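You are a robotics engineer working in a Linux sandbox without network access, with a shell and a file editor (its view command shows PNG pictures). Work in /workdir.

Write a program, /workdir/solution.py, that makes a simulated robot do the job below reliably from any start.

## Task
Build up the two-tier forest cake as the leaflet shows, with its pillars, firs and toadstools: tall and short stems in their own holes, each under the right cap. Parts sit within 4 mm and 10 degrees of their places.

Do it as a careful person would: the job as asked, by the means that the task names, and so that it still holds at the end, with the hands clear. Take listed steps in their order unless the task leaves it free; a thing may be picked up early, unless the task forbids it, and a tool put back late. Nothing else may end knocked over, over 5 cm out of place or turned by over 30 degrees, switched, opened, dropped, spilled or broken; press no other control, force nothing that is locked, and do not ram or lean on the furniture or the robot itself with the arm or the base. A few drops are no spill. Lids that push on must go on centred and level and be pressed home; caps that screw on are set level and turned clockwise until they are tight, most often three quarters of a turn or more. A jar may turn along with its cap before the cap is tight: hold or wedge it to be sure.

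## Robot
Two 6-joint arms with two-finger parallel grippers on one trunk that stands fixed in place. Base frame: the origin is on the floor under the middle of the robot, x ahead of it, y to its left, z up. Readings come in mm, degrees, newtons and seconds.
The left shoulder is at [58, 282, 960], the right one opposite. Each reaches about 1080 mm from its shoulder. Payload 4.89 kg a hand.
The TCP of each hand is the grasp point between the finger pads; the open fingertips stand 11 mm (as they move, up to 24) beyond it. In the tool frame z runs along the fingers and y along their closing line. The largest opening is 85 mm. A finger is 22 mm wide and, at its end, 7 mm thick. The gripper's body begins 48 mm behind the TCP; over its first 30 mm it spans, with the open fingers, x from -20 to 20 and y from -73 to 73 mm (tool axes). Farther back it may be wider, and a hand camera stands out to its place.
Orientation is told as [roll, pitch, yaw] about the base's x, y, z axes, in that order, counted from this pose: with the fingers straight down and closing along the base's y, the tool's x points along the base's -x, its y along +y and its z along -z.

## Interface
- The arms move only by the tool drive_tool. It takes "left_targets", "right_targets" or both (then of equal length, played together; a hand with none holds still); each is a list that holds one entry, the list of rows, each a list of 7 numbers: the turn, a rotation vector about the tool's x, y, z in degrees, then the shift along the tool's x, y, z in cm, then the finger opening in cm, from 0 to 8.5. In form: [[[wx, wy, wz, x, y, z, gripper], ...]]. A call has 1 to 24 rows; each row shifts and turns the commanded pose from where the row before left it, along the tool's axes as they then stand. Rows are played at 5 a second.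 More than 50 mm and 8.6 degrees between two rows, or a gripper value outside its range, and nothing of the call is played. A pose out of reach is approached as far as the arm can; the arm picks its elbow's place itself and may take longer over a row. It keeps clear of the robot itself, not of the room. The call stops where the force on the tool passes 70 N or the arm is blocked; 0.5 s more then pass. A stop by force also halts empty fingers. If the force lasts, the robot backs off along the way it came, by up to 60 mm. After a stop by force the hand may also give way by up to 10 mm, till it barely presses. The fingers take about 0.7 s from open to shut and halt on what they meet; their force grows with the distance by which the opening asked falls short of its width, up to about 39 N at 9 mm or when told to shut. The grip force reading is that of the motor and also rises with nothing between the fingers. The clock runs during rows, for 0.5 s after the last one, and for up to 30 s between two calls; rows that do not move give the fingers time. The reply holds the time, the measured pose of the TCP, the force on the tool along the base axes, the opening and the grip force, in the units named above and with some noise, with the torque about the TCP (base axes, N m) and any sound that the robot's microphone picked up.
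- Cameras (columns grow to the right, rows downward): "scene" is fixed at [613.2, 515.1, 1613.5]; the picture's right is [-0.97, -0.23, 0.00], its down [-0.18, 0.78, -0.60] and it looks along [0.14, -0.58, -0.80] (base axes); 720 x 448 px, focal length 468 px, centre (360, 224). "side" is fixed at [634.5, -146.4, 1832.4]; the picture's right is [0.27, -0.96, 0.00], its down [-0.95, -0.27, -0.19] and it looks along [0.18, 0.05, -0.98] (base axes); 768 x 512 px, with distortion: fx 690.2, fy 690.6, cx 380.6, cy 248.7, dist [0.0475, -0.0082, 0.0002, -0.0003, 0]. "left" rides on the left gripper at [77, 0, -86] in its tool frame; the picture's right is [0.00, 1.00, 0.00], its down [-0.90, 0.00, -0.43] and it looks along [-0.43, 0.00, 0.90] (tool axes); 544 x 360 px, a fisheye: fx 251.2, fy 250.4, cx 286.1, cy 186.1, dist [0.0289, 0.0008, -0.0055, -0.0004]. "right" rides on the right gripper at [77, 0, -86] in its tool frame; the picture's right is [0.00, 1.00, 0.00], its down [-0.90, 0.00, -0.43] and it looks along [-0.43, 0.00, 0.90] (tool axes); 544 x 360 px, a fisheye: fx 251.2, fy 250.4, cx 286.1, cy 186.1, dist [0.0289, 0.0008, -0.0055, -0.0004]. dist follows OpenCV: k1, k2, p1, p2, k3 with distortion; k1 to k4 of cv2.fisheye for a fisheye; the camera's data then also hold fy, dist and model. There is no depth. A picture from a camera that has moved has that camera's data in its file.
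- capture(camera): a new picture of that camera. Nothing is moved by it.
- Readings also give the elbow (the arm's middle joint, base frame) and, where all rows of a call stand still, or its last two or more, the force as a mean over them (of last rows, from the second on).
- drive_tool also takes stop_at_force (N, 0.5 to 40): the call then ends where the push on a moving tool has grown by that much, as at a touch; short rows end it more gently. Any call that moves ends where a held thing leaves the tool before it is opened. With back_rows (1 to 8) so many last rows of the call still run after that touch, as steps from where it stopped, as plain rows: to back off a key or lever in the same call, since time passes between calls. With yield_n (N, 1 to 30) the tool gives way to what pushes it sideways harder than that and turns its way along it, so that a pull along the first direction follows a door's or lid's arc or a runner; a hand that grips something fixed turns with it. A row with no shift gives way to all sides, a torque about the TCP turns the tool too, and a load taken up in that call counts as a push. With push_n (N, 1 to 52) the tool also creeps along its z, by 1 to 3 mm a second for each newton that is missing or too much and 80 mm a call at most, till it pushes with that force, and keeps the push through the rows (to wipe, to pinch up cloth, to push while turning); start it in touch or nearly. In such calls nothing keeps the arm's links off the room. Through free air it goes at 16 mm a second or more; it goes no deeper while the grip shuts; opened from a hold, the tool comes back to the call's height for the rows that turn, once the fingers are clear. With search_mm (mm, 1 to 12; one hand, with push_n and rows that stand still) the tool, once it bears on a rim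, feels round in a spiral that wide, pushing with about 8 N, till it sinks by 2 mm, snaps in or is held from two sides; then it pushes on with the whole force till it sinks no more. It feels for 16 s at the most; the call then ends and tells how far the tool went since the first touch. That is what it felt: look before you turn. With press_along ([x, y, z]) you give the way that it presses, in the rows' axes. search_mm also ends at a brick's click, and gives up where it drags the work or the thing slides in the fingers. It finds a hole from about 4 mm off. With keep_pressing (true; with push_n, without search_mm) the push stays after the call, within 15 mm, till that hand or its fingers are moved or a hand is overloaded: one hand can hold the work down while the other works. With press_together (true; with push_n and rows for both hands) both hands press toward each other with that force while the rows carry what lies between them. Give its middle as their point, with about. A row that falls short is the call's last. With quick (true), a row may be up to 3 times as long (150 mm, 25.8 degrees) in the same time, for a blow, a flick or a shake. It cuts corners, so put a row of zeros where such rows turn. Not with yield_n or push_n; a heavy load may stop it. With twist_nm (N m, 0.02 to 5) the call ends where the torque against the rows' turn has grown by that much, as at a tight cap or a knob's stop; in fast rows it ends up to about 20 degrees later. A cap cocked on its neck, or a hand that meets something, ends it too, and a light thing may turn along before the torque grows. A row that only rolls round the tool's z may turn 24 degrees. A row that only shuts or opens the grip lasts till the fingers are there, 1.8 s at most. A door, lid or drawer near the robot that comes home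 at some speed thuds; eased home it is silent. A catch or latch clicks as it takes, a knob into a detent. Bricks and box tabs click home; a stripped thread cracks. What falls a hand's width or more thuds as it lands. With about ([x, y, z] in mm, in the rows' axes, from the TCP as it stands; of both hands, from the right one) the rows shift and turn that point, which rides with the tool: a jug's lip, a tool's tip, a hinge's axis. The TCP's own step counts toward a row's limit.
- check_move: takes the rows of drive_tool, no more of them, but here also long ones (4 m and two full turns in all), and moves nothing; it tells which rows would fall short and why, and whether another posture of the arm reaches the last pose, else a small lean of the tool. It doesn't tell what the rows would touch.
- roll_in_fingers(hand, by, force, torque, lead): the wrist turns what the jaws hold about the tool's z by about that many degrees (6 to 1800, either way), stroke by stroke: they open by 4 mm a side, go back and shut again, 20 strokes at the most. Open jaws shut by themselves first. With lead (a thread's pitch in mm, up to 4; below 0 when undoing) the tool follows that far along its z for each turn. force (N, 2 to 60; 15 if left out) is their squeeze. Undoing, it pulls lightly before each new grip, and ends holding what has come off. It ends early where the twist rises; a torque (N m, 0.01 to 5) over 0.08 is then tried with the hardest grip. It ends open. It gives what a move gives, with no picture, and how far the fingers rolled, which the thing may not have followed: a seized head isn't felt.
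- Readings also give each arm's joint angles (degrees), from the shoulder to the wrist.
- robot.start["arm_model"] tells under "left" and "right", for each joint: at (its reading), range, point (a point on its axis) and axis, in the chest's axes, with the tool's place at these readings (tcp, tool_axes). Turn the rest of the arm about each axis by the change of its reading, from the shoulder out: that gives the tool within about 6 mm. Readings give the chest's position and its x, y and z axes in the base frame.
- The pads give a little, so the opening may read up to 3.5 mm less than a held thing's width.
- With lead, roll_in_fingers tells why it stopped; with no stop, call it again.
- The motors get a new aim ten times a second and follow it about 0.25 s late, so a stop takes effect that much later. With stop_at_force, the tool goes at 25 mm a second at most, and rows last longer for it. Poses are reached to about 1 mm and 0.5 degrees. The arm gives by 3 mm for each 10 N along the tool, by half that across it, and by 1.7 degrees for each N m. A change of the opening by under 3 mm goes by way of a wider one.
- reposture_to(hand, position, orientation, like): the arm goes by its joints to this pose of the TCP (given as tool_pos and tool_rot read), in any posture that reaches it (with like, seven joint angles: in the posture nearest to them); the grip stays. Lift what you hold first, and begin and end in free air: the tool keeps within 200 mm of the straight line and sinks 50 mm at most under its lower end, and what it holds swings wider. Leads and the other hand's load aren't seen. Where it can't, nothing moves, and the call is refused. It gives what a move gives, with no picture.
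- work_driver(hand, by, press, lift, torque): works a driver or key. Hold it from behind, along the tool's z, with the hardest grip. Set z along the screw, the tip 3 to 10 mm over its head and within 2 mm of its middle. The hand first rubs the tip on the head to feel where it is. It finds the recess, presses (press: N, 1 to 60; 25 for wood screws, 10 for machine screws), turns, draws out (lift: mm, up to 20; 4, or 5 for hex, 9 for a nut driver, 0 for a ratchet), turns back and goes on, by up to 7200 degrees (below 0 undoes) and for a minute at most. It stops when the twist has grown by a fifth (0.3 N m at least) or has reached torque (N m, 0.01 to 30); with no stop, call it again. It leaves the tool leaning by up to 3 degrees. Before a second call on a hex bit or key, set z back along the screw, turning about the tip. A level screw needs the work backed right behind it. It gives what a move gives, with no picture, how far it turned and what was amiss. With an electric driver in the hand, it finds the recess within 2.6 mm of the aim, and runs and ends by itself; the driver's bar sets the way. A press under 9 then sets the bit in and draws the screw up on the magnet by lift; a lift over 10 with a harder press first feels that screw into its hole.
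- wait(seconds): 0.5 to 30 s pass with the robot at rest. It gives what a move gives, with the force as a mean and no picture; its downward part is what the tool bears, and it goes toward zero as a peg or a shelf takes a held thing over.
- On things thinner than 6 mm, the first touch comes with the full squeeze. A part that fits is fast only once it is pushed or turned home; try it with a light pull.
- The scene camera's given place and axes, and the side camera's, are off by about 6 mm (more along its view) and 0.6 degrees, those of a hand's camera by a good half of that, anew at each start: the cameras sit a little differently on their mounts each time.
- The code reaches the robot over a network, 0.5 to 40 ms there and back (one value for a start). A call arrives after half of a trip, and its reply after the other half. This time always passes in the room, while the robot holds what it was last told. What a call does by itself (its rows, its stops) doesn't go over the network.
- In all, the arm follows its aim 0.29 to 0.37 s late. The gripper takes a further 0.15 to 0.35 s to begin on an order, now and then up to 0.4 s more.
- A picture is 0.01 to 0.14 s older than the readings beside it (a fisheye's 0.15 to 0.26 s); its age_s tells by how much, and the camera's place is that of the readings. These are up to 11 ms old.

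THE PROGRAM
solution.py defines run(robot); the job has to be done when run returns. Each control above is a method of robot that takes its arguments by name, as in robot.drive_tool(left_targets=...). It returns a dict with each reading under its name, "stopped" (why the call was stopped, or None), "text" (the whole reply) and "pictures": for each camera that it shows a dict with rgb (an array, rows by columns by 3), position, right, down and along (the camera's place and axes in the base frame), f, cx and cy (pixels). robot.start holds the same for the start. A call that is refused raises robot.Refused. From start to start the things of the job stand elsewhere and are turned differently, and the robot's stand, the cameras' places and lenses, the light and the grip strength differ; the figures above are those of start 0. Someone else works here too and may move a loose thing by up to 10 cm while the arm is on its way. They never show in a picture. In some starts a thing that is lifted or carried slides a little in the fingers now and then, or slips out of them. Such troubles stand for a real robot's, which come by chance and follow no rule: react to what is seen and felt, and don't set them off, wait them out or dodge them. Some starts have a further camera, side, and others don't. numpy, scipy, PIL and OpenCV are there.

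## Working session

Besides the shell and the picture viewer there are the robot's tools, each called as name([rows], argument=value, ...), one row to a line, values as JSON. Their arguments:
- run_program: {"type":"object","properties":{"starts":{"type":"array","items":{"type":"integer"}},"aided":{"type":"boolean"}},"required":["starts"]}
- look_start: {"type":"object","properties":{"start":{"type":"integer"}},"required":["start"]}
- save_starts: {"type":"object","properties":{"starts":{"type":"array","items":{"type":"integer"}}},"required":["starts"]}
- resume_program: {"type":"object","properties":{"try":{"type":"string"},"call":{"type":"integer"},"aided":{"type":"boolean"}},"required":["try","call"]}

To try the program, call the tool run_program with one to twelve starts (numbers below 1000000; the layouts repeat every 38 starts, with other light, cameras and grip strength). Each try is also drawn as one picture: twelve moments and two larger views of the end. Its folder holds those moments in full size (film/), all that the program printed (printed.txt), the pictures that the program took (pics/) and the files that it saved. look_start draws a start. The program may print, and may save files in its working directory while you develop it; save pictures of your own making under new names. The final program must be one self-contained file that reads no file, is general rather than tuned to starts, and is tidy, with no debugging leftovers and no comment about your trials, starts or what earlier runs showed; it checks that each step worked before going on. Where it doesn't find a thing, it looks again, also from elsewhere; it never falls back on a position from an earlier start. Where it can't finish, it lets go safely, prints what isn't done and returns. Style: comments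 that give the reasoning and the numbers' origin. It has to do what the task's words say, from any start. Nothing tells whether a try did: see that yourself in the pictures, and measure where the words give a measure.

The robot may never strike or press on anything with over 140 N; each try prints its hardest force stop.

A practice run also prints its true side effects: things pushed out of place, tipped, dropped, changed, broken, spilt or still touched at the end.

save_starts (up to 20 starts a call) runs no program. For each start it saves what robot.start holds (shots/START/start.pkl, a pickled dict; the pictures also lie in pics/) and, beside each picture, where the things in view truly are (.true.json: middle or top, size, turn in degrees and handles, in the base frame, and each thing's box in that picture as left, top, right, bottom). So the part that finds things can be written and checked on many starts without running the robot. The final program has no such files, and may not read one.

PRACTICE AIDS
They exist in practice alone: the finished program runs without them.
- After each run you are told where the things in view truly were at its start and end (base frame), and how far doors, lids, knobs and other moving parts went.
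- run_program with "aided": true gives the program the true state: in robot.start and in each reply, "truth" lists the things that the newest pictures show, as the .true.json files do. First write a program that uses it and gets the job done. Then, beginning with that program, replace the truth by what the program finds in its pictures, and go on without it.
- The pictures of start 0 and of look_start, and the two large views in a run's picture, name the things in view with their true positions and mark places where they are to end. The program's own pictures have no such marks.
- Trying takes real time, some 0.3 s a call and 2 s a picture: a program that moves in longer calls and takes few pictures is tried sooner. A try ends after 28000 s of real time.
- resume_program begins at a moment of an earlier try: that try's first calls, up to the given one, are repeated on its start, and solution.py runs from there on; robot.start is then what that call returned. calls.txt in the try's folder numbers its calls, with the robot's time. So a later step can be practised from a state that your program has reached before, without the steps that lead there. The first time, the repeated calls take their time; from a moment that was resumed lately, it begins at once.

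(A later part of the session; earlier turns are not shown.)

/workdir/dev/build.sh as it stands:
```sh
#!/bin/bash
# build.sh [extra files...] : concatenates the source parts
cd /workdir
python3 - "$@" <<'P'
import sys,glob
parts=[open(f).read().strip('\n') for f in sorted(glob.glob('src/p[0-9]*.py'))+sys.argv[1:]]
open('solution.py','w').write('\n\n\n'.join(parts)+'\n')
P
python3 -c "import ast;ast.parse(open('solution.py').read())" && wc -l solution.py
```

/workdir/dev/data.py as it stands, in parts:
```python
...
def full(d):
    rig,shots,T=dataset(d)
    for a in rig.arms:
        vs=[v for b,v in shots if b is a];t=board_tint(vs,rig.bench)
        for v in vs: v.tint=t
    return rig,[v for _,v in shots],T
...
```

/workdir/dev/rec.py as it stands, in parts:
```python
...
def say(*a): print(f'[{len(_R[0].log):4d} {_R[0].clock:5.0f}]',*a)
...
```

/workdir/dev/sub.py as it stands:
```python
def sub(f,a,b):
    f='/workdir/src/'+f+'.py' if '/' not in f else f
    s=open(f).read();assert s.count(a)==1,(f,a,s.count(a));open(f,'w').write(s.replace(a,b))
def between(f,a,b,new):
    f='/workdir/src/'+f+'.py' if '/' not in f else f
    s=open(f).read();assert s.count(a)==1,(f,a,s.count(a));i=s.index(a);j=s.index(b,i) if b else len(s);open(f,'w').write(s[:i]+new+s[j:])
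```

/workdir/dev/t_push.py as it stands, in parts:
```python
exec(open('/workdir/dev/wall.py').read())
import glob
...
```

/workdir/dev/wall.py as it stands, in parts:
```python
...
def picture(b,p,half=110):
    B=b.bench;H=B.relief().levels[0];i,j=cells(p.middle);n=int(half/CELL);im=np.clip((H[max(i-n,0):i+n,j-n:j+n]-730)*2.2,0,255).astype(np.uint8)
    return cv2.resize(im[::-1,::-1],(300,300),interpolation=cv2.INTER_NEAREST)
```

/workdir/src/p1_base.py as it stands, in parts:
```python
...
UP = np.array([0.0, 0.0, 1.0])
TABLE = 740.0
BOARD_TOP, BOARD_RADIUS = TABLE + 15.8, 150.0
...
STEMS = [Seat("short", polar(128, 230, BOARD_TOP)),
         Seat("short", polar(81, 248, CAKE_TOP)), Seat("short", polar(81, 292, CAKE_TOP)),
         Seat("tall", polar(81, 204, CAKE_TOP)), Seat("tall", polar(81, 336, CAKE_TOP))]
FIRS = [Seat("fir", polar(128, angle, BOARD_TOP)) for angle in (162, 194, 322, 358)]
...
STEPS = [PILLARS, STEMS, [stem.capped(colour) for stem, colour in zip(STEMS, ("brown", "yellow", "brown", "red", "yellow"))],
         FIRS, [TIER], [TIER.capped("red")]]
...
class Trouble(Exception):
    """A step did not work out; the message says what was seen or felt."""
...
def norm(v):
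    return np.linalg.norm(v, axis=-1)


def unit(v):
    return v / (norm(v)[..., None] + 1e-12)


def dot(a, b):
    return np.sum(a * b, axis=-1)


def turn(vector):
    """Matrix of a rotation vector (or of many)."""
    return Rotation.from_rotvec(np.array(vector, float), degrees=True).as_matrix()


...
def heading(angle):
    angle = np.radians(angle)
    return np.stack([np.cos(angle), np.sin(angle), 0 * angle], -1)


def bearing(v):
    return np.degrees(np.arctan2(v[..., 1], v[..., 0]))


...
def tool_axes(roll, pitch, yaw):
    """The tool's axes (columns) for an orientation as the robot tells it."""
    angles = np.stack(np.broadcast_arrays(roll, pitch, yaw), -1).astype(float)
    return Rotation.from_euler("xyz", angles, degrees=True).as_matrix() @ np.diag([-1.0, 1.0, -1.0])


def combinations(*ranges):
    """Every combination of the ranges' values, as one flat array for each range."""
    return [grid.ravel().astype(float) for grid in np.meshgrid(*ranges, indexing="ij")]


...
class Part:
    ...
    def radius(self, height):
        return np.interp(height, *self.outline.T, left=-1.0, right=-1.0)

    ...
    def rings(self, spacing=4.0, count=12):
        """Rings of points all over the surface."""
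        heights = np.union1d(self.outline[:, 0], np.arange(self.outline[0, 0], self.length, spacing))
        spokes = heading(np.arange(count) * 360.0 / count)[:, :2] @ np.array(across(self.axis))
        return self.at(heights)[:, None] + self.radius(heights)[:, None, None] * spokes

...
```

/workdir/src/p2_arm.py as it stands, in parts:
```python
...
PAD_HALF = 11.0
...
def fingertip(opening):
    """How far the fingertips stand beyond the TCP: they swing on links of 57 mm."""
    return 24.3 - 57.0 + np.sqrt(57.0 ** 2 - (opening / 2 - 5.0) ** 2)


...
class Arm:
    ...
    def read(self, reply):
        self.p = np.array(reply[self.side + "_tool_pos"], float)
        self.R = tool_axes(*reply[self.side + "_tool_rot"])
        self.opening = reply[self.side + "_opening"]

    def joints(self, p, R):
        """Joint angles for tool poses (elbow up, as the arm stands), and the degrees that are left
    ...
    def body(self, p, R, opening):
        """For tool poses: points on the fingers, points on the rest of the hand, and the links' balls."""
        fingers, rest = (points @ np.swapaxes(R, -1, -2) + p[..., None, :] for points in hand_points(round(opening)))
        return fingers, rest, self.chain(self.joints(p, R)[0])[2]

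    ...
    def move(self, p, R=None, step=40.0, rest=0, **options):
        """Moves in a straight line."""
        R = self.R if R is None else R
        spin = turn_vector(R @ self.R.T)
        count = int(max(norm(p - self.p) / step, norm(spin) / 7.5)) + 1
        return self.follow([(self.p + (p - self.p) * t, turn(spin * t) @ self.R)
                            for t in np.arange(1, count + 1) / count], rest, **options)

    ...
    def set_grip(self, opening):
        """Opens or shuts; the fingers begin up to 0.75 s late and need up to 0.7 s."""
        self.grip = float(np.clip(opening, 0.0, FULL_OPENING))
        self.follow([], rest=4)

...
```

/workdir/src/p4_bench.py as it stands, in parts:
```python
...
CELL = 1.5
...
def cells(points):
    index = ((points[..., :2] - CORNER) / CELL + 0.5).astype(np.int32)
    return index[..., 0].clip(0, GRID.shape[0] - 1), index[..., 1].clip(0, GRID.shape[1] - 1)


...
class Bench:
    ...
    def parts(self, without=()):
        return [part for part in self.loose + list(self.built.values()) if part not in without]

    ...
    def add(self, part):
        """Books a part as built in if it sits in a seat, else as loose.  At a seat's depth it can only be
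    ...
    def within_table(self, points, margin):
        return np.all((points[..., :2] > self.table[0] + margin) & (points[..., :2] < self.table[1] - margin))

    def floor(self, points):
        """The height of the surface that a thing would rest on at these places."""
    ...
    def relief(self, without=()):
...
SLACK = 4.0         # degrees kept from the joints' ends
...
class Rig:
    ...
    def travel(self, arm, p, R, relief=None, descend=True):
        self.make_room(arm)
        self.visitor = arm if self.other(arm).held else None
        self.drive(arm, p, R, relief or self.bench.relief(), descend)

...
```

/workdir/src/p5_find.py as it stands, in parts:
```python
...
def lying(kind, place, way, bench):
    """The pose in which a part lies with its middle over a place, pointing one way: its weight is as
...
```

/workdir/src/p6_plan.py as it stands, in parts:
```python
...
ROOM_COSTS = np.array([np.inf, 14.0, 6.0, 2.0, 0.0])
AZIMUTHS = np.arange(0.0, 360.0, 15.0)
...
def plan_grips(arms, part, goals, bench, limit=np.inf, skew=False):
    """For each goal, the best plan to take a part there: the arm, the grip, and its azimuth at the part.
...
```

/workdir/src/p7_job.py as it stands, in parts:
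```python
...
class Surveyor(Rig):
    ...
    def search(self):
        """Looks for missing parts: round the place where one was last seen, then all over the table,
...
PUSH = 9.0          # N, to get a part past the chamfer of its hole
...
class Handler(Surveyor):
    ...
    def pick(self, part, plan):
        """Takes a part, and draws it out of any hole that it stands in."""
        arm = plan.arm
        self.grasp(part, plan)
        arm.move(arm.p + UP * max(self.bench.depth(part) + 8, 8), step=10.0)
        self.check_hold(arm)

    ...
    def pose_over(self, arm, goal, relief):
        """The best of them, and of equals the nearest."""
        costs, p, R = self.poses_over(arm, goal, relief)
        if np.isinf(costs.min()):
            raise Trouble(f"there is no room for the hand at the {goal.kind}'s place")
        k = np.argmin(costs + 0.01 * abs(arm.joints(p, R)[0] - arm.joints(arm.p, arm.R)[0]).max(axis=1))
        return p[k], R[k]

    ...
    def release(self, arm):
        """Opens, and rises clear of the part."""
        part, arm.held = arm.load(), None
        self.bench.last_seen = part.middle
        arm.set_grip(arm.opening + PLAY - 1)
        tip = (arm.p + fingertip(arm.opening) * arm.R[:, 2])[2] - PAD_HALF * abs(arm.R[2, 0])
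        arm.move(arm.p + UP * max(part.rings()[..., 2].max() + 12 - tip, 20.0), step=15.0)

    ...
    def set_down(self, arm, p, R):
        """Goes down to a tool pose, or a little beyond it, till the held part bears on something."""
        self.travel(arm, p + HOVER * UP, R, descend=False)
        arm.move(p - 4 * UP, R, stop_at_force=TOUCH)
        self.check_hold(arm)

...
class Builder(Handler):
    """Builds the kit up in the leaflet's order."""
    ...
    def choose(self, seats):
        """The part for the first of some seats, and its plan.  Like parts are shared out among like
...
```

View /workdir/v/a.png

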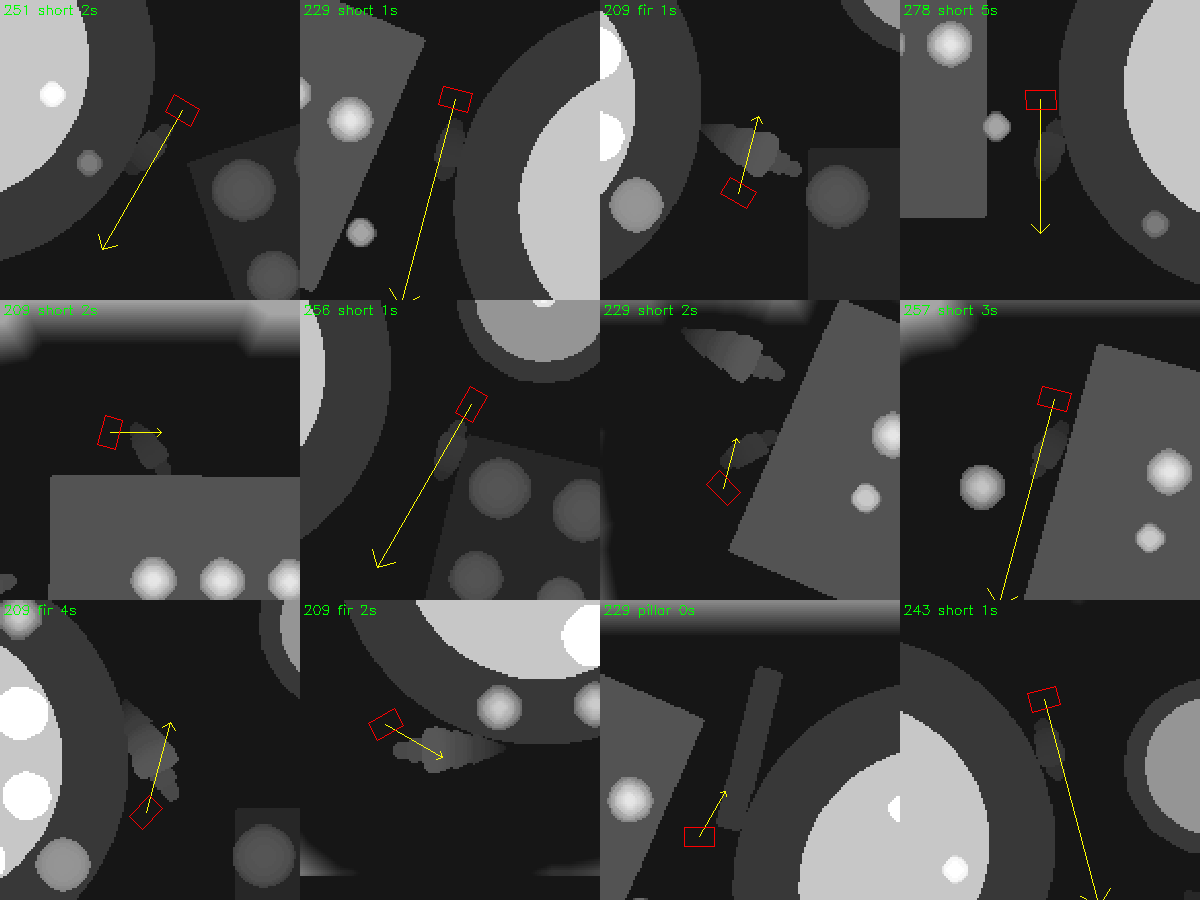

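```bash
cd /workdir && cat > dev/x_wall.py <<'E'

# ---- experiment: roll parts against a wall, then let the program get them out ----------------------
_rng=np.random.default_rng(5);_staged=set()
def _stage(s,seats):
    B=s.bench;part,_=s.choose(seats);kind=part.kind;rack=B.trays['rack'];C=[]
    others=np.vstack([o.rings().reshape(-1,3) for o in B.parts([part])])
    for _ in range(400):
        if _rng.random()<.6:
            out=heading(rack.pose[2]+90*_rng.integers(4));wall=np.append(rack.pose[:2],TABLE)+100*out+_rng.uniform(-70,70)*np.cross(UP,out)
        else:
            out=heading(_rng.uniform(90,270));wall=np.append(B.cake[:2],TABLE)+BOARD_RADIUS*out
        spot=wall+36*out;place=lying(kind,spot,turn(UP*(_rng.choice([90,-90])+_rng.uniform(-25,25)))@out,B)
        pts=np.array([wall+d*out+a*np.cross(UP,out) for d in (12,30,50,80) for a in (-35,0,35)])
        if np.all(B.floor(pts)==TABLE) and B.within_table(pts,10.) and cKDTree(others[:,:2]).query(pts[:,:2])[0].min()>22 and spot[0]<B.cake[0]+30: C.append((place,wall,out))
    C=C[:6];plans=plan_grips(s.arms,part,[c[0] for c in C],B)
    k=next((k for k,p in enumerate(plans) if p.cost<60),None)
    if k is None: say('no stage');return
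    place,wall,out=C[k];arm=plans[k].arm
    s.pick(part,plans[k]);s.set_down(arm,*s.pose_over(arm,place,B.relief()));s.release(arm)
    arm.set_grip(0.);R=np.array([tool_axes(0,0,bearing(out)+a) for a in (90,-90)])
    p=wall+66*out+UP*(fingertip(0.)+3);R=R[np.argmax(arm.joints(np.array([p,p]),R)[1])]
    s.travel(arm,p+60*UP,R,descend=False);arm.move(p,R,stop_at_force=4.)
    say('STAGED',kind,wall,out,arm.move(p-(66-9-2*part.outline[:,1].max())*out,R,step=4.,stop_at_force=3.));arm.move(arm.p+50*UP)
    B.last_seen=wall+10*out
    raise Trouble('staged')
_adv=Builder.advance
def _advance(s,seats):
    if seats[0] not in _staged:
        _staged.add(seats[0]);_stage(s,seats)
    return _adv(s,seats)
Builder.advance=_advance
STEPS[:]=[STEMS[:4],FIRS[:1]]
E
dev/build.sh dev/rec.py dev/x_wall.py
```

```text
2344 solution.py
```

run_program(starts=[278,251,257], aided=true)

```text
start 278: the program ran to its end; ended at 659 s after 411 calls; force stops 0; side effects: none; picture: runs/032_start278/film.png
truly, at the start (base frame, mm): forest cake middle [816.0, -200.0, 780.0], turned -89.0 degrees; cake pillar middle [898.0, 180.0, 801.0], turned -90.0 degrees; cake pillar middle [898.0, 130.0, 801.0], turned -90.0 degrees; cake pillar middle [898.0, 80.0, 801.0], turned -90.0 degrees; cake pillar middle [898.0, 30.0, 801.0], turned -90.0 degrees; small cake tier middle [919.0, -480.0, 791.0], turned -98.0 degrees; tall toadstool stem middle [798.0, 130.0, 788.0], turned -90.0 degrees; red toadstool cap middle [775.0, -438.0, 758.0], turned -82.0 degrees; short toadstool stem middle [766.0, 235.0, 761.0], turned -63.0 degrees; yellow toadstool cap middle [717.0, -511.0, 759.0], turned -82.0 degrees; short toadstool stem middle [705.0, 5.0, 761.0],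 turned 4.0 degrees; brown toadstool cap middle [794.0, -564.0, 758.0], turned -82.0 degrees; tall toadstool stem middle [788.0, -4.0, 772.0], turned 10.0 degrees; yellow toadstool cap middle [726.0, -574.0, 759.0], turned -82.0 degrees; short toadstool stem middle [707.0, 68.0, 761.0], turned -77.0 degrees; brown toadstool cap middle [691.0, -441.0, 758.0], turned 62.0 degrees
truly, at the end (base frame, mm): forest cake middle [816.0, -200.0, 780.0], turned -89.0 degrees; cake pillar middle [898.0, 180.0, 801.0], turned -90.0 degrees; cake pillar middle [898.0, 130.0, 801.0], turned -90.0 degrees; cake pillar middle [898.0, 80.0, 801.0], turned -90.0 degrees; cake pillar middle [898.0, 30.0, 801.0], turned -90.0 degrees; small cake tier middle [919.0, -480.0, 791.0], turned -98.0 degrees; tall toadstool stem middle [798.0, 130.0, 788.0], turned -90.0 degrees; red toadstool cap middle [775.0, -438.0, 758.0], turned -82.0 degrees; short toadstool stem middle [742.0, -231.0, 830.0], turned -83.0 degrees; yellow toadstool cap middle [717.0, -511.0, 759.0], turned -82.0 degrees; short toadstool stem middle [717.0, -120.0, 765.0], turned -45.0 degrees; brown toadstool cap middle [794.0, -564.0, 758.0], turned -82.0 degrees; tall toadstool stem middle [782.0, -127.0, 841.0], turned 3.0 degrees; yellow toadstool cap middle [726.0, -574.0, 759.0], turned -82.0 degrees; short toadstool stem middle [741.0, -171.0, 830.0], turned -77.0 degrees; brown toadstool cap middle [691.0, -441.0, 758.0], turned 62.0 degrees

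start 251: the program ran to its end; ended at 682 s after 382 calls; force stops 0; side effects: none; picture: runs/032_start251/film.png
truly, at the start (base frame, mm): forest cake middle [824.0, -94.0, 780.0], turned 4.0 degrees; cake pillar middle [931.0, 269.0, 801.0], turned -86.0 degrees; cake pillar middle [934.0, 219.0, 801.0], turned -86.0 degrees; cake pillar middle [937.0, 169.0, 801.0], turned -86.0 degrees; cake pillar middle [940.0, 119.0, 801.0], turned -86.0 degrees; small cake tier middle [957.0, -372.0, 791.0], turned -79.0 degrees; tall toadstool stem middle [834.0, 213.0, 788.0], turned -86.0 degrees; red toadstool cap middle [729.0, -310.0, 758.0], turned -71.0 degrees; short toadstool stem middle [762.0, 355.0, 761.0], turned 30.0 degrees; yellow toadstool cap middle [686.0, -393.0, 759.0], turned -71.0 degrees; short toadstool stem middle [790.0, 110.0, 777.0], turned -86.0 degrees; brown toadstool cap middle [771.0, -431.0, 758.0], turned -71.0 degrees; tall toadstool stem middle [840.0, 113.0, 788.0], turned -86.0 degrees; yellow toadstool cap middle [726.0, -472.0, 759.0], turned 12.0 degrees; short toadstool stem middle [710.0, 183.0, 761.0], turned -95.0 degrees; brown toadstool cap middle [665.0, -332.0, 758.0], turned -71.0 degrees
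truly, at the end (base frame, mm): forest cake middle [824.0, -94.0, 780.0], turned 4.0 degrees; cake pillar middle [931.0, 269.0, 801.0], turned -86.0 degrees; cake pillar middle [934.0, 219.0, 801.0], turned -86.0 degrees; cake pillar middle [937.0, 169.0, 801.0], turned -86.0 degrees; cake pillar middle [940.0, 119.0, 801.0], turned -86.0 degrees; small cake tier middle [957.0, -372.0, 791.0], turned -79.0 degrees; tall toadstool stem middle [834.0, 212.0, 788.0], turned -86.0 degrees; red toadstool cap middle [729.0, -310.0, 758.0], turned -71.0 degrees; short toadstool stem middle [799.0, -170.0, 830.0], turned -145.0 degrees; yellow toadstool cap middle [686.0, -393.0, 759.0], turned -71.0 degrees; short toadstool stem middle [749.0, -197.0, 765.0], turned -73.0 degrees; brown toadstool cap middle [771.0, -431.0, 758.0], turned -71.0 degrees; tall toadstool stem middle [840.0, 112.0, 788.0], turned -86.0 degrees; yellow toadstool cap middle [726.0, -472.0, 759.0], turned 12.0 degrees; short toadstool stem middle [754.0, 131.0, 747.0], turned 37.0 degrees; brown toadstool cap middle [665.0, -332.0, 758.0], turned -71.0 degrees

start 257: the program ran to its end; ended at 1223 s after 683 calls; force stops 0; side effects: none; picture: runs/032_start257/film.png
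truly, at the start (base frame, mm): forest cake middle [810.0, -96.0, 780.0], turned -90.0 degrees; cake pillar middle [943.0, 256.0, 801.0], turned -106.0 degrees; cake pillar middle [930.0, 208.0, 801.0], turned -106.0 degrees; cake pillar middle [916.0, 159.0, 801.0], turned -106.0 degrees; cake pillar middle [902.0, 111.0, 801.0], turned -106.0 degrees; small cake tier middle [933.0, -338.0, 791.0], turned -90.0 degrees; tall toadstool stem middle [833.0, 235.0, 788.0], turned -106.0 degrees; red toadstool cap middle [798.0, -332.0, 758.0], turned -100.0 degrees; short toadstool stem middle [772.0, 369.0, 761.0], turned -151.0 degrees; yellow toadstool cap middle [720.0, -383.0, 759.0], turned -100.0 degrees; short toadstool stem middle [708.0, 177.0, 747.0], turned -107.0 degrees; brown toadstool cap middle [765.0, -451.0, 758.0], turned -90.0 degrees; tall toadstool stem middle [806.0, 139.0, 788.0], turned -106.0 degrees; yellow toadstool cap middle [709.0, -446.0, 759.0], turned -100.0 degrees; short toadstool stem middle [772.0, 200.0, 777.0], turned -106.0 degrees; brown toadstool cap middle [731.0, -320.0, 758.0], turned -100.0 degrees
truly, at the end (base frame, mm): forest cake middle [811.0, -96.0, 780.0], turned -90.0 degrees; cake pillar middle [947.0, 254.0, 801.0], turned -107.0 degrees; cake pillar middle [933.0, 206.0, 801.0], turned -107.0 degrees; cake pillar middle [919.0, 158.0, 801.0], turned -107.0 degrees; cake pillar middle [904.0, 110.0, 801.0], turned -107.0 degrees; small cake tier middle [933.0, -338.0, 791.0], turned -90.0 degrees; tall toadstool stem middle [777.0, -21.0, 841.0], turned -158.0 degrees; red toadstool cap middle [798.0, -332.0, 758.0], turned -100.0 degrees; short toadstool stem middle [735.0, -126.0, 830.0], turned -145.0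 degrees; yellow toadstool cap middle [720.0, -383.0, 759.0], turned -100.0 degrees; short toadstool stem middle [735.0, -66.0, 830.0], turned -96.0 degrees; brown toadstool cap middle [765.0, -451.0, 758.0], turned -90.0 degrees; tall toadstool stem middle [716.0, 33.0, 748.0], turned 120.0 degrees; yellow toadstool cap middle [709.0, -446.0, 759.0], turned -100.0 degrees; short toadstool stem middle [713.0, -13.0, 765.0], turned -136.0 degrees; brown toadstool cap middle [731.0, -320.0, 758.0], turned -100.0 degrees
```

```bash
cd /workdir; for s in 278 251 257; do echo "=== $s"; grep -v '^$' runs/032_start$s/printed.txt | grep -vE "  got |  gauge |  lower in|stock" | sed 's/  */ /g;s/array//g' | cut -c1-170; done
```

```text
=== 278
[ 65 98] table [ 598.5 -648. inf inf]
[ 65 98] PICK short [766 235 740] lean 0 sc 0.37 r tilt 50@24 (0,4) cost 54
[ 91 164] STAGED short [ 730.9 -323.2 740. ] [-0.6 -0.8 0. ] stopped in row 11 (right hand): the force on the tool changed by as much as was asked; the commanded pose now
Trouble: staged
[ 95 168] SEARCH
[ 104 180] PICK short [705 6 740] lean 0 sc 0.36 r tilt -20@26 (0,11) cost 8
[ 141 225] left d [ 0.5 -0.7 0. ] lean 0.1 sc 0.56 
[ 141 225] no stage
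[ 141 225] PICK short [707 69 740] lean 0 sc 0.35 r tilt 10@26 (0,11) cost 9
[ 182 279] left d [ 0.8 -0.3 0. ] lean 0.1 sc 0.45 
[ 182 279] no stage
[ 182 279] PLAN_DETOUR
Trouble: no grip has room for a short
[ 197 310] SEARCH
[ 206 323] PLAN_DETOUR
[ 214 343] PUSH short [ 710 -314 749] lean 95 sc 0.39 axis [ 0.8 -0.6 -0.1]
[ 214 343] plan ('right', ([ 745.1, -357.3, 769.1]), ([ 0.4, 0.3, -0.9]), ([-76.2, 44. , 0. ])) 3.6s
[ 221 361] pushed [('left', ([ 480.1, 522.3, 1048. ])), ('right', ([ 668.7, -313. , 804.6]))]
Trouble: no grip has room for a short
[ 224 364] SEARCH
[ 233 376] PICK short [ 681 -265 750] lean 95 sc 0.36 r tilt -40@26 (-6,5) cost 24
[ 259 417] cake d [-0.2 1.3 -0.1] holes 8
[ 271 429] left d [ 0.4 -0.8 0. ] lean 0.0 sc 0.45 
[ 271 429] no stage
[ 271 429] PICK tall [788 -3 740] lean 0 sc 0.50 r tilt 0@36 (-4,7) cost 9
[ 313 485] left d [ 0.2 -0.7 0.1] lean 0.2 sc 0.52 
[ 313 485] PICK fir [848 30 756] lean 0 sc 0.49 l tilt -50@28 (-8,4) cost 36
[ 342 547] STAGED fir [722.6 78.2 740. ] [-1. 0. 0.] None
Trouble: staged
[ 348 559] SEARCH
[ 358 577] cake d [-0.1 1.3 -0.1] holes 2
[ 358 577] PICK fir [847 181 756] lean 0 sc 0.51 l tilt 20@28 (4,7) cost 11
[ 381 613] cake d [-1. -1.1 -0.4] holes 4
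[ 394 626] left d [-0.4 -0.3 0. ] lean 0.0 sc 0.37 
[ 394 626] INSPECT
[ 410 654] cake d [ 0.9 -0.6 0.5] holes 23
Not built in: pillar, pillar, pillar, pillar, tall, brown, yellow, brown, red, yellow, fir, fir, fir, tier, red
calls 411 pics 78 cpu 66 MB 313
=== 251
[ 64 98] table [ 597. -549. inf inf]
[ 64 98] PICK short [709 183 740] lean 0 sc 0.32 l tilt 60@26 (0,4) cost 45
[ 92 168] STAGED short [764.2 113.3 740. ] [-1. -0.1 0. ] stopped in row 11 (left hand): the force on the tool changed by as much as was asked; the commanded pose now lie
Trouble: staged
[ 96 173] SEARCH
[ 105 186] PICK short [789 110 756] lean 0 sc 0.59 r tilt -20@26 (0,11) cost 9
[ 144 242] left d [0.6 0.1 0. ] lean 0.1 sc 0.48 
[ 144 242] PICK short [761 355 740] lean 0 sc 0.34 l tilt 60@26 (0,4) cost 53
Trouble: there is no room for the hand at the short's place
[ 167 284] EMPTY
[ 176 305] PUT_DOWN
[ 201 338] left d [-0.7 -1.1 0. ] lean 0.1 sc 0.56 LOOSE
[ 201 338] PICK short [784 208 756] lean 0 sc 0.56 l tilt -20@26 (0,11) cost 11
[ 242 392] left d [-0.3 -0.1 0. ] lean 0.1 sc 0.46 
[ 242 392] no stage
[ 242 392] PLAN_DETOUR
Trouble: no grip has room for a short
[ 256 420] SEARCH
[ 265 434] PLAN_DETOUR
[ 272 446] PUSH short [757 135 750] lean 95 sc 0.27 axis [-0. -1. -0.1]
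[ 272 446] plan ('left', ([740.9, 70.5, 769.9]), ([ 0.4, 0.3, -0.9]), ([ 0., 38., 0.])) 4.5s
[ 281 469] pushed [('left', ([740.2, 108.5, 804.8])), ('right', ([ 481.1, -519.1, 1048.6]))]
Trouble: no grip has room for a short
[ 285 473] SEARCH
[ 294 488] PLAN_DETOUR
[ 301 502] PUSH short [744 149 750] lean 95 sc 0.47 axis [ 0.5 -0.9 -0.1]
[ 301 502] plan None 5.7s
[ 301 502] pushed [('left', ([ 479.3, 519.8, 1049.9])), ('right', ([ 701., -342., 907.]))]
Trouble: no grip has room for a short
[ 305 518] SEARCH
[ 314 530] PLAN_DETOUR
[ 321 542] PUSH short [744 149 750] lean 95 sc 0.45 axis [ 0.5 -0.9 -0.1]
[ 321 542] plan None 6.1s
[ 321 542] pushed [('left', ([ 479.8, 518.4, 1049.9])), ('right', ([ 699.9, -341.7, 906.7]))]
Trouble: no grip has room for a short
[ 325 559] SEARCH
[ 334 573] PLAN_DETOUR
[ 341 586] PUSH short [744 149 750] lean 95 sc 0.45 axis [ 0.5 -0.9 -0.1]
[ 341 586] plan None 6.3s
[ 341 586] pushed [('left', ([ 481.2, 519.6, 1049.9])), ('right', ([ 702. , -337.3, 909.2]))]
Trouble: no grip has room for a short
[ 345 602] SEARCH
[ 354 614] PLAN_DETOUR
[ 361 627] PUSH short [744 149 750] lean 95 sc 0.44 axis [ 0.5 -0.9 -0.1]
[ 361 627] plan None 6.5s
[ 361 627] pushed [('left', ([ 478.9, 520.1, 1047.5])), ('right', ([ 701.6, -342.4, 906.9]))]
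Trouble: no grip has room for a short
[ 365 644] SEARCH
[ 374 656] PLAN_DETOUR
[ 381 672] PUSH short [744 149 750] lean 95 sc 0.45 axis [ 0.5 -0.9 -0.1]
[ 381 672] plan None 6.4s
[ 381 672] pushed [('left', ([ 480.7, 517.3, 1050.4])), ('right', ([ 697.6, -341.7, 903.8]))]
Stopped: no grip has room for a short
Not built in: pillar, pillar, pillar, pillar, short, tall, tall, brown, yellow, brown, red, yellow, fir, fir, fir, fir, tier, red
calls 382 pics 85 cpu 101 MB 323
=== 257
[ 64 101] table [ 598.5 -549. inf inf]
[ 64 101] PICK short [774 369 740] lean 0 sc 0.36 l tilt -50@24 (-6,5) cost 34
[ 92 168] STAGED short [704.9 11.7 740. ] [-0.7 0.7 0. ] None
Trouble: staged
[ 96 172] SEARCH
[ 105 186] PICK short [773 201 756] lean 0 sc 0.46 l tilt -10@26 (0,11) cost 7
[ 140 233] left d [0.5 0.6 0. ] lean 0.0 sc 0.54 
[ 140 233] PICK short [726 165 750] lean 90 sc 0.24 l tilt 80@26 (4,7) cost 21
[ 170 289] STAGED short [764.3 260.3 740. ] [-1. 0.3 0. ] stopped in row 11 (left hand): the force on the tool changed by as much as was asked; the commanded pose now lie
Trouble: staged
[ 174 295] SEARCH
[ 183 310] PLAN_DETOUR
Trouble: no grip has room for a short
[ 194 334] SEARCH
[ 203 348] PLAN_DETOUR
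[ 210 361] PUSH short [761 283 750] lean 95 sc 0.37 axis [-0.2 -1. -0.1]
[ 210 361] plan ('left', ([731.4, 233.6, 769.6]), ([ 0.4, -0.3, -0.9]), ([ 35.7, 133.3, 0. ])) 4.3s
[ 218 386] pushed [('left', ([750.2, 308.9, 803.4])), ('right', ([ 480.7, -520.6, 1048.4]))]
Trouble: no grip has room for a short
[ 222 391] SEARCH
[ 231 405] PLAN_DETOUR
[ 238 418] PUSH short [688 1 750] lean 95 sc 0.36 axis [ 0.6 0.8 -0.1]
[ 238 418] plan ('left', ([723. , 60. , 769.7]), ([-0. , -0.5, -0.9]), ([-55.2, -55.2, 0. ])) 4.8s
[ 245 441] pushed [('left', ([675.7, 11.2, 804.6])), ('right', ([ 479.1, -519.5, 1049.5]))]
Trouble: no grip has room for a short
[ 249 445] SEARCH
[ 258 461] PLAN_DETOUR
[ 265 474] PUSH short [770 345 750] lean 95 sc 0.36 axis [ 0.1 -1. -0.1]
[ 265 474] plan ('left', ([788. , 356. , 769.1]), ([-0. , -0.3, -1. ]), ([-50.2, -29. , 0. ])) 1.8s
[ 273 495] pushed [('left', ([736.3, 327. , 804.9])), ('right', ([ 480.6, -520.1, 1051.4]))]
Trouble: no grip has room for a short
[ 276 500] SEARCH
[ 285 514] PLAN_DETOUR
[ 292 527] PICK short [727 316 749] lean 95 sc 0.46 l tilt -70@26 (-6,5) cost 35
[ 330 582] left d [-0.1 0.8 0.1] lean 0.0 sc 0.53 
[ 330 582] no stage
[ 330 582] PLAN_DETOUR
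Trouble: no grip has room for a short
[ 343 612] SEARCH
[ 353 630] PLAN_DETOUR
[ 361 649] PUSH short [660 -29 750] lean 95 sc 0.38 axis [ 0.7 0.7 -0.1]
[ 361 649] plan ('left', ([687.1, 21. , 768.2]), ([ 0.4, -0.3, -0.9]), ([-26.9, -26.9, 0. ])) 1.6s
[ 367 667] pushed [('left', ([673.4, 7.8, 804.7])), ('right', ([ 478.4, -520.4, 1049.2]))]
Trouble: no grip has room for a short
[ 371 672] SEARCH
[ 381 690] PLAN_DETOUR
[ 389 710] PUSH short [649 -35 750] lean 95 sc 0.34 axis [ 0.8 0.6 -0.1]
[ 389 710] plan ('left', ([642.9, -59. , 769.9]), ([ 0.4, 0.3, -0.9]), ([ 0., 38., 0.])) 0.4s
[ 396 728] pushed [('left', ([641.8, -20.6, 804.6])), ('right', ([ 480. , -520.8, 1049.8]))]
Trouble: no grip has room for a short
[ 399 731] SEARCH
[ 409 750] PLAN_DETOUR
[ 417 770] PUSH short [653 -12 749] lean 95 sc 0.39 axis [ 1. 0.3 -0.1]
[ 417 770] plan ('left', ([648.1, -33.1, 769.1]), ([ 0.2, 0.1, -1. ]), ([15., 56., 0.])) 2.7s
[ 425 792] pushed [('left', ([662.7, 22.5, 802.9])), ('right', ([ 482.1, -523.4, 1049.8]))]
Trouble: no grip has room for a short
[ 428 796] SEARCH
[ 437 812] PLAN_DETOUR
[ 444 828] PICK short [664 43 750] lean 95 sc 0.39 l tilt -90@26 (-6,5) cost 20
[ 462 859] PUT_DOWN
[ 471 869] left d [-0.4 -0.2 0.1] lean 94.4 sc 0.50 LOOSE
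[ 471 869] PICK short [660 119 749] lean 94 sc 0.50 r tilt -60@26 (-6,5) cost 24
[ 511 927] left d [ 0.1 -0.9 0. ] lean 0.0 sc 0.50 
[ 511 927] PICK tall [808 139 756] lean 0 sc 0.54 l tilt -50@36 (-6,5) cost 23
[ 539 990] STAGED tall [721.8 25.8 740. ] [-0.6 0.8 0. ] None
Trouble: staged
[ 543 995] SEARCH
[ 552 1011] PICK tall [834 235 756] lean 0 sc 0.60 l tilt -10@28 (0,11) cost 7
[ 575 1044] cake d [-1.2 0.2 -0.5] holes 6
[ 588 1058] left d [0.3 0.3 0. ] lean 0.1 sc 0.47 
[ 588 1058] PICK fir [871 358 740] lean 0 sc 0.59 l tilt -50@58 (0,4) cost 29
[ 614 1111] STAGED fir [768.7 272.7 740. ] [-1. 0.3 0. ] stopped in row 7 (left hand): the force on the tool changed by as much as was asked; the commanded pose now lies 
Trouble: staged
[ 618 1117] SEARCH
[ 627 1132] PICK fir [856 125 756] lean 0 sc 0.54 l tilt -10@28 (-4,7) cost 10
[ 665 1187] left d [-0.2 -0.6 -0. ] lean 0.1 sc 0.53 
[ 665 1187] INSPECT
Not built in: pillar, pillar, pillar, pillar, tall, brown, yellow, brown, red, yellow, fir, fir, fir, tier, red
calls 683 pics 134 cpu 123 MB 332
```

```bash
cd /workdir && cat > dev/e.py <<'E'
exec(open('/workdir/dev/sub.py').read())
between('p6_plan','def push_strokes',None,'''PUSHER = 9.0        # shut fingers end in 22 by 14 mm; for a push they count as a disc of this radius


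def rehearse_pushes(part, bench, relief, starts, ways):
    """Plays straight pushes through on a plan of the table, where the part is a row of discs that gives way
    to the fingers and to walls.  Returns, for each push and every 10 mm of it, what the part's place costs:
    it should have moved, but not down a step, and have room round it, well away from the table's edge."""
    floor, (reach, radii), every = bench.floor(part.middle[None])[0], part.discs(), np.arange(len(ways))
    gap = CELL * cv2.distanceTransform((relief.heights < floor + 2).astype(np.uint8), cv2.DIST_L2, 5)
    away = np.stack([*np.gradient(gap), 0 * gap], -1)
    middle, angle = np.tile(part.middle * [1, 1, 0], (len(ways), 1)), np.full(len(ways), bearing(part.axis))
    jammed, costs = np.zeros(len(ways), bool), []
    for done in range(0, 151, 2):
        for by_fingers in (True, False) * 3:
            axis = heading(angle)
            discs = middle[:, None] + reach[:, None] * axis[:, None]
            apart = discs - (starts + done * ways)[:, None] * [1, 1, 0]
            depths = radii + PUSHER - norm(apart) if by_fingers else radii - 2 - gap[cells(discs)]
            k = depths.argmax(axis=1)
            normal = unit(apart[every, k] if by_fingers else away[cells(discs[every, k])])
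            # It rolls about three times as readily as it slides, and its friction acts a quarter of its length out.
            shift, lever = 3 * normal - 2 * dot(normal, axis)[:, None] * axis, reach[k] * np.cross(axis, normal)[:, 2]
            spin = lever / (part.length / 4) ** 2
            share = depths[every, k].clip(0, 3) / np.maximum(dot(shift, normal) + spin * lever, 1.0)
            middle, angle = middle + share[:, None] * shift, angle + np.degrees(share * spin)
        jammed |= (np.max(radii + PUSHER - norm(apart), axis=1) > 2.5) | (bench.floor(middle) < floor)
        if done % 10 == 0:
            if not done:
                first = discs
            edge = np.minimum(middle[:, :2] - bench.table[0], bench.table[1] - middle[:, :2]).min(axis=1)
            around = relief.levels[-1][cells(middle[:, None] + 40 * heading(AZIMUTHS))] - floor
            cost = (40 - gap[cells(middle)]).clip(0) + (65 - edge).clip(0) + around.clip(0, 80).mean(axis=1) / 2 + done / 30
            costs.append(np.where(jammed | (norm(discs - first).max(axis=1) < 10), np.inf, cost))
    return np.transpose(costs)


def plan_push(arms, part, bench):
    """How shut fingers can push a part out of a tight spot: the arm, its first pose and the stroke; or
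    None.  Unlike a grip, a push leaves the hand free to turn and lean as it finds room."""
    cleared, whole, (reach, radii) = bench.relief([part]), bench.relief(), part.discs()
    # The pushes come from all round, start 7 mm behind the part, and pass its middle at a share of its breadth.
    azimuth, share = combinations(AZIMUTHS, (0, -0.4, 0.4, -0.8, 0.8))
    ways, sides, discs = heading(azimuth), heading(azimuth + 90), np.outer(heading(bearing(part.axis)), reach)
    aside = share[:, None] * np.max(abs(sides @ discs) + radii, axis=1, keepdims=True)
    chord = (radii + PUSHER + 7) ** 2 - (sides @ discs - aside) ** 2
    behind = np.max(np.sqrt(chord.clip(0)) - ways @ discs, axis=1, keepdims=True, where=chord > 0, initial=0)
    starts = np.append(part.middle[:2], bench.floor(part.middle[None])) - behind * ways + aside * sides
    outcomes = rehearse_pushes(part, bench, cleared, starts, ways)

    yaw, toward, lean = combinations(AZIMUTHS, np.arange(0, 360, 60), (0, 15, 30))
    yaw, toward, lean = (values[(lean > 0) | (toward == 0)] for values in (yaw, toward, lean))
    R, best = turn(heading(toward) * lean[:, None]) @ tool_axes(0, 0, yaw), (np.inf, None)
    # From the TCP to the middle of the fingers' end, whose lowest corner passes 2.5 mm over the floor.
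    tip = fingertip(0.0) * R[..., 2] - np.outer(abs(R[:, 2]) @ [PAD_HALF, 7.0, 0.0] + 2.5, UP)
    for push, arm in itertools.product(np.argsort(outcomes.min(axis=1)), arms):
        costs = lean / 10
        for n, outcome in enumerate(outcomes[push]):
            k, stroke = np.flatnonzero(costs + outcomes[push, n:].min() < best[0]), 10 * n * ways[push]
            if not len(k):
                break
            p, room = starts[push] + stroke - tip, np.zeros(len(R), int)
            k = k[arm.joints(p[k] + [[[0, 0, 0]], [[0, 0, 70]]], R[k])[1].min(axis=0) > SLACK]
            room[k] = (cleared if n else whole).room(*arm.body(p[k], R[k], 0.0))
            costs = np.maximum(costs, lean / 10 + ROOM_COSTS[room] / 3)
            k = costs.argmin()
            if costs[k] + outcome < best[0]:
                best = (costs[k] + outcome, (arm, p[k] - stroke, R[k], stroke))
    return best[1]
''')
E
python3 dev/e.py; grep -n "class Part" -A45 src/p1_base.py | head -80; grep -n "^def unit\|^def dot\|^def norm\|^def bearing\|^def heading" -A4 src/p1_base.py; cat dev/look.py | head -50
```

```text
187:class Part:
188-    """A round part: the middle of its foot, and its axis from foot to top."""
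189-
190-    def __init__(self, kind, foot, axis=UP):
191-        self.kind, self.foot, self.axis = kind, np.array(foot, float), np.array(axis, float)
192-        self.outline = OUTLINE[kind]
193-        self.length = self.outline[-1, 0]
194-        self.score = 0.0    # how well the pictures bore this pose out, 0 to 1
195-        self.sight = 0.0    # and how much of it they showed
196-
197-    def at(self, height):
198-        return self.foot + np.multiply.outer(height, self.axis)
199-
200-    def radius(self, height):
201-        return np.interp(height, *self.outline.T, left=-1.0, right=-1.0)
202-
203-    def moved(self, rotation, shift):
204-        return Part(self.kind, rotation @ self.foot + shift, rotation @ self.axis)
205-
206-    def rings(self, spacing=4.0, count=12):
207-        """Rings of points all over the surface."""
208-        heights = np.union1d(self.outline[:, 0], np.arange(self.outline[0, 0], self.length, spacing))
209-        spokes = heading(np.arange(count) * 360.0 / count)[:, :2] @ np.array(across(self.axis))
210-        return self.at(heights)[:, None] + self.radius(heights)[:, None, None] * spokes
211-
212-    def blocks(self, eye, points):
213-        """Which lines from an eye to points pass through the part.  Each stretch of the outline is a
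214-        cone, inside which a quadratic in the line's parameter is negative."""
215-        start, way = eye - self.foot, points - eye
216-        height, rise = start @ self.axis, (way @ self.axis)[:, None] + 1e-9
217-        start, way = start - height * self.axis, way - rise * self.axis
218-        heights, radii = self.outline.T
219-        slope = np.diff(radii) / np.diff(heights)
220-        crossings = (heights - height) / rise
221-        first = np.maximum(np.minimum(crossings[:, :-1], crossings[:, 1:]), 0.0)
222-        last = np.minimum(np.maximum(crossings[:, :-1], crossings[:, 1:]), 1.0)
223-        radius, growth = radii[:-1] + slope * (height - heights[:-1]), slope * rise
224-        a, b = dot(way, way)[:, None] - growth ** 2, (way @ start)[:, None] - radius * growth
225-        t = np.stack([first, last, np.clip(-b / (a + 1e-12), first, last)])
226-        return np.any(((a * t + 2 * b) * t + start @ start < radius ** 2) & (first < last), axis=(0, 2))
227-
228-    def edges(self, eye, spacing=2.0):
229-        """Points on the edges that an eye sees of the part, and the edges' directions."""
230-        height = (eye - self.foot) @ self.axis
231-        toward = eye - self.at(height)
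232-        front = unit(toward + 1e-6 * across(self.axis)[0])
114:def norm(v):
115-    return np.linalg.norm(v, axis=-1)
116-
117-
118:def unit(v):
119-    return v / (norm(v)[..., None] + 1e-12)
120-
121-
122:def dot(a, b):
123-    return np.sum(a * b, axis=-1)
124-
125-
126-def turn(vector):
--
150:def heading(angle):
151-    angle = np.radians(angle)
152-    return np.stack([np.cos(angle), np.sin(angle), 0 * angle], -1)
153-
154-
155:def bearing(v):
156-    return np.degrees(np.arctan2(v[..., 1], v[..., 0]))
157-
158-
159-def wrap(angle, period=360.0):
exec(open('/workdir/dev/data.py').read())
def mk(t):
    if t is None: return None
    p=Part(*t[:3]) if t[3] is None else Tier(*t[1:4]);p.score=t[4];return p
class Run:
    def __init__(s,d):
        s.d='/workdir/runs/'+d;s.start=pickle.load(open(s.d+'/start.pk','rb'));s.log=pickle.load(open(s.d+'/log.pk','rb'));s.Refused=Exception
        s.caps=[k for k,(n,_,_) in enumerate(s.log,1) if n=='capture']
        fs=sorted((f for f in glob.glob(s.d+'/pics/*.png') if '/000_' not in f),key=lambda f:int(os.path.basename(f).split('_')[0]));s.files=dict(zip(s.caps,fs))
    def before(s,k,n=2): return [c for c in s.caps if c<=k][-n:]
    def rig(s,k):
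        k=s.before(k,1)[0];b=Builder(s);st=s.log[k-1][2]['state'];B=b.bench
        B.cake=st['cake'];B.trays={n:Tray(n,p) for n,p in st['trays'].items()};B.loose=[mk(t) for t in st['loose']];B.built={SEATS[i]:mk(t) for i,t in st['built'].items()};B.tried=collections.Counter(SEATS[i] for i in st['tried']);B.surveyed=True;B.table=st.get('table',B.table)
        for a,(m,t,h,g) in zip(b.arms,st['arms']): a.mount,a.tint,a.held,a.grip=m,t,mk(h),g
        q=[q for _,_,q in s.log[:k] if 'left_tool_pos' in q][-1];[a.read(q) for a in b.arms];return b
    def view(s,k,like=None):
        b=s.rig(k);n,kw,q=s.log[k-1];i=int(kw['camera']=='right');a=b.arms[i];c=(like or b).arms[i]
        v=View(dict(q['pictures'][a.side],rgb=cv2.imread(s.files[k])[...,::-1].copy()),c.mount,c.tint);v.hide_hand(a);v.side=a.side;v.k=k
        v.hands=[(hand_boxes(x.opening)[:9 if x is a else None],x.p,x.R) for x in b.arms];return v
    def views(s,k,n=2): return [s.view(c) for c in s.before(k,n)]
    def truth(s,k): return s.log[s.before(k,1)[0]-1][2].get('truth',[])
    def text(s,k): return [l for l in s.log[k-1][2]['text'].split('\n') if not l.startswith(('chest','truth'))]
def bright(im): return np.clip(im*(190/max(np.percentile(im,95),60)),0,255).astype(np.uint8)
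def calls(r,a,b):
    for k in range(a,b+1):
        n,kw,q=r.log[k-1]
        if n=='capture': print(k,'capture',kw['camera']);continue
        s='left' if 'left_targets' in kw else 'right';rows=np.array(kw[s+'_targets'][0])
        print(k,s[0],len(rows),f'g{rows[-1,6]*10:.0f}',*[f'{x}={y}' for x,y in kw.items() if 'targ' not in x],q['clock'],q[s+'_tool_pos'],q[s+'_tool_rot'],q[s+'_force'],q[s+'_opening'],*[l[:130] for l in r.text(k) if not l.startswith(('left_','right_','left joints','right joints','clock'))])
```

```bash
cd /workdir && grep -n "def middle" -B1 -A3 src/p1_base.py; cat > dev/e.py <<'E'
exec(open('/workdir/dev/sub.py').read())
sub('p1_base','''    def blocks(self, eye, points):
        """Which lines from an eye''','''    def discs(self):
        """The part seen from above, as a row of discs: their distances from its middle, and their radii."""
        heights = np.union1d(self.outline[:, 0], np.arange(self.outline[0, 0], self.length, 4.0))
        return (heights - self.length / 2) * norm(self.axis[:2]), self.radius(heights)

    def blocks(self, eye, points):
        """Which lines from an eye''')
E
python3 dev/e.py; dev/build.sh; cat > dev/t_push2.py <<'E'
exec(open('/workdir/dev/wall.py').read())
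import re,inspect
srcp=open('/workdir/src/p6_plan.py').read();s=srcp[srcp.index('def rehearse_pushes'):srcp.index('def plan_push')].replace('def rehearse_pushes','def reh').replace('        jammed |=','        TR.append((middle.copy(),angle.copy()))\n        jammed |=');exec(s)
ims=[]
for d in ('032_start278','032_start251','032_start257'):
    r=Run(d);lines=open(r.d+'/printed.txt').read().split('\n');seen=0
    for i,l in enumerate(lines):
        if '] PUSH' not in l: continue
        k=int(l[1:5]);b=r.rig(k);B=b.bench;foot=np.array(re.search(r'\[([-\d ]+)\] lean',l)[1].split(),float);p=min(B.loose,key=lambda q:norm(q.foot-foot))
        m=re.findall(r'array\(\[([^\]]*)\]',lines[i+1])
        if not m:
            seen+=1
            if seen>1: continue
        im=cv2.cvtColor(picture(b,p),cv2.COLOR_GRAY2BGR);px=lambda q:(int(150-(q[1]-p.middle[1])*300/220),int(150-(q[0]-p.middle[0])*300/220))
        seg=lambda c,a,col:cv2.arrowedLine(im,px(c-21*a),px(c+21*a),col,2)
        if m:
            P,z,s=[np.array(x.split(','),float) for x in m];tip=P+fingertip(0.)*unit(z)
            k2=int(lines[i+2][1:5]);side='left' if 'left' in lines[i+1] else 'right';end=np.array([q for _,_,q in r.log[:k2] if 'left_tool_pos' in q][-1][side+'_tool_pos']);n=int((end-P)@unit(s)/2)
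            TR=[];reh(p,B,B.relief([p]),tip[None],unit(s)[None]);c,a=TR[min(n,75)]
            cv2.line(im,px(tip),px(tip+2*n*unit(s)),(255,255,255),1);seg(c[0],heading(a[0]),(255,128,0))
            k3=next(int(x[1:5]) for x in lines[i+2:] if 'stock' in x);B2=r.rig(min(c for c in r.caps if c>k3)).bench
            q=min([q for q in B2.loose if q.kind==p.kind and q.lean>45] or [p],key=lambda q:norm(q.middle-c[0]-745*UP));seg(q.middle,q.axis,(0,255,0))
        t=time.time();pl=plan_push(b.arms,p,B);t=time.time()-t
        if pl:
            arm,P,R,s=pl;tip=P+fingertip(0.)*R[:,2];cv2.arrowedLine(im,px(tip),px(tip+s),(0,255,255),1)
            TR=[];reh(p,B,B.relief([p]),tip[None],unit(s)[None]);c,a=TR[int(norm(s)/2+.1)];seg(c[0],heading(a[0]),(0,255,255))
        cv2.putText(im,f'{d[9:]} {k} {t:.0f}s',(3,14),0,.45,(0,255,0));ims.append(im)
ims+=[0*ims[0]]*(-len(ims)%5);cv2.imwrite('/workdir/v/a.png',np.vstack([np.hstack(ims[i:i+5]) for i in range(0,len(ims),5)]))
E
time python3 dev/t_push2.py
```

```text
268-    @property
269:    def middle(self):
270-        return self.at(self.length / 2)
271-
272-    @property
2274 solution.py
real	0m12.726s
user	0m11.060s
sys	0m0.628s
```

View /workdir/v/a.png

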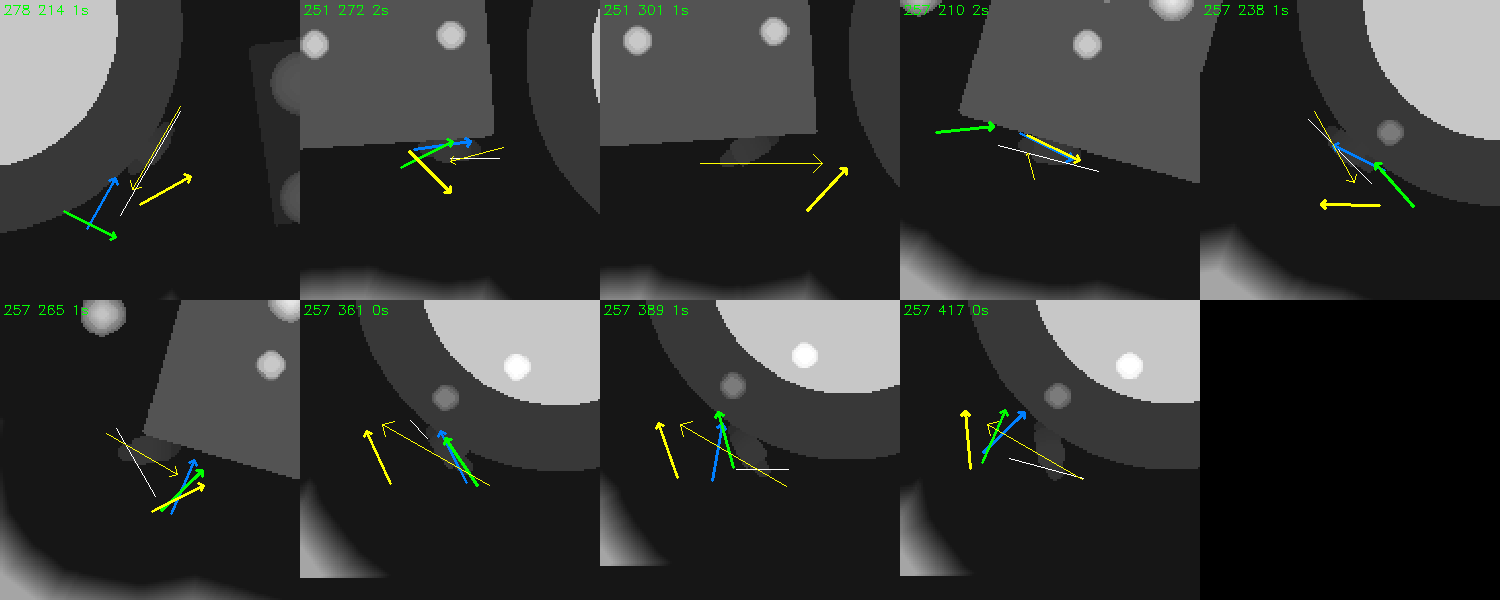

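```bash
cd /workdir && cat > dev/e.py <<'E'
exec(open('/workdir/dev/sub.py').read())
sub('p6_plan','''            normal = unit(apart[every, k] if by_fingers else away[cells(discs[every, k])])
''','''            # The fingers' friction turns their push about halfway toward the way that they go.
            normal = unit(unit(apart[every, k]) + ways if by_fingers else away[cells(discs[every, k])])
''')
E
python3 dev/e.py; dev/build.sh; python3 dev/t_push2.py
```

```text
2275 solution.py
```

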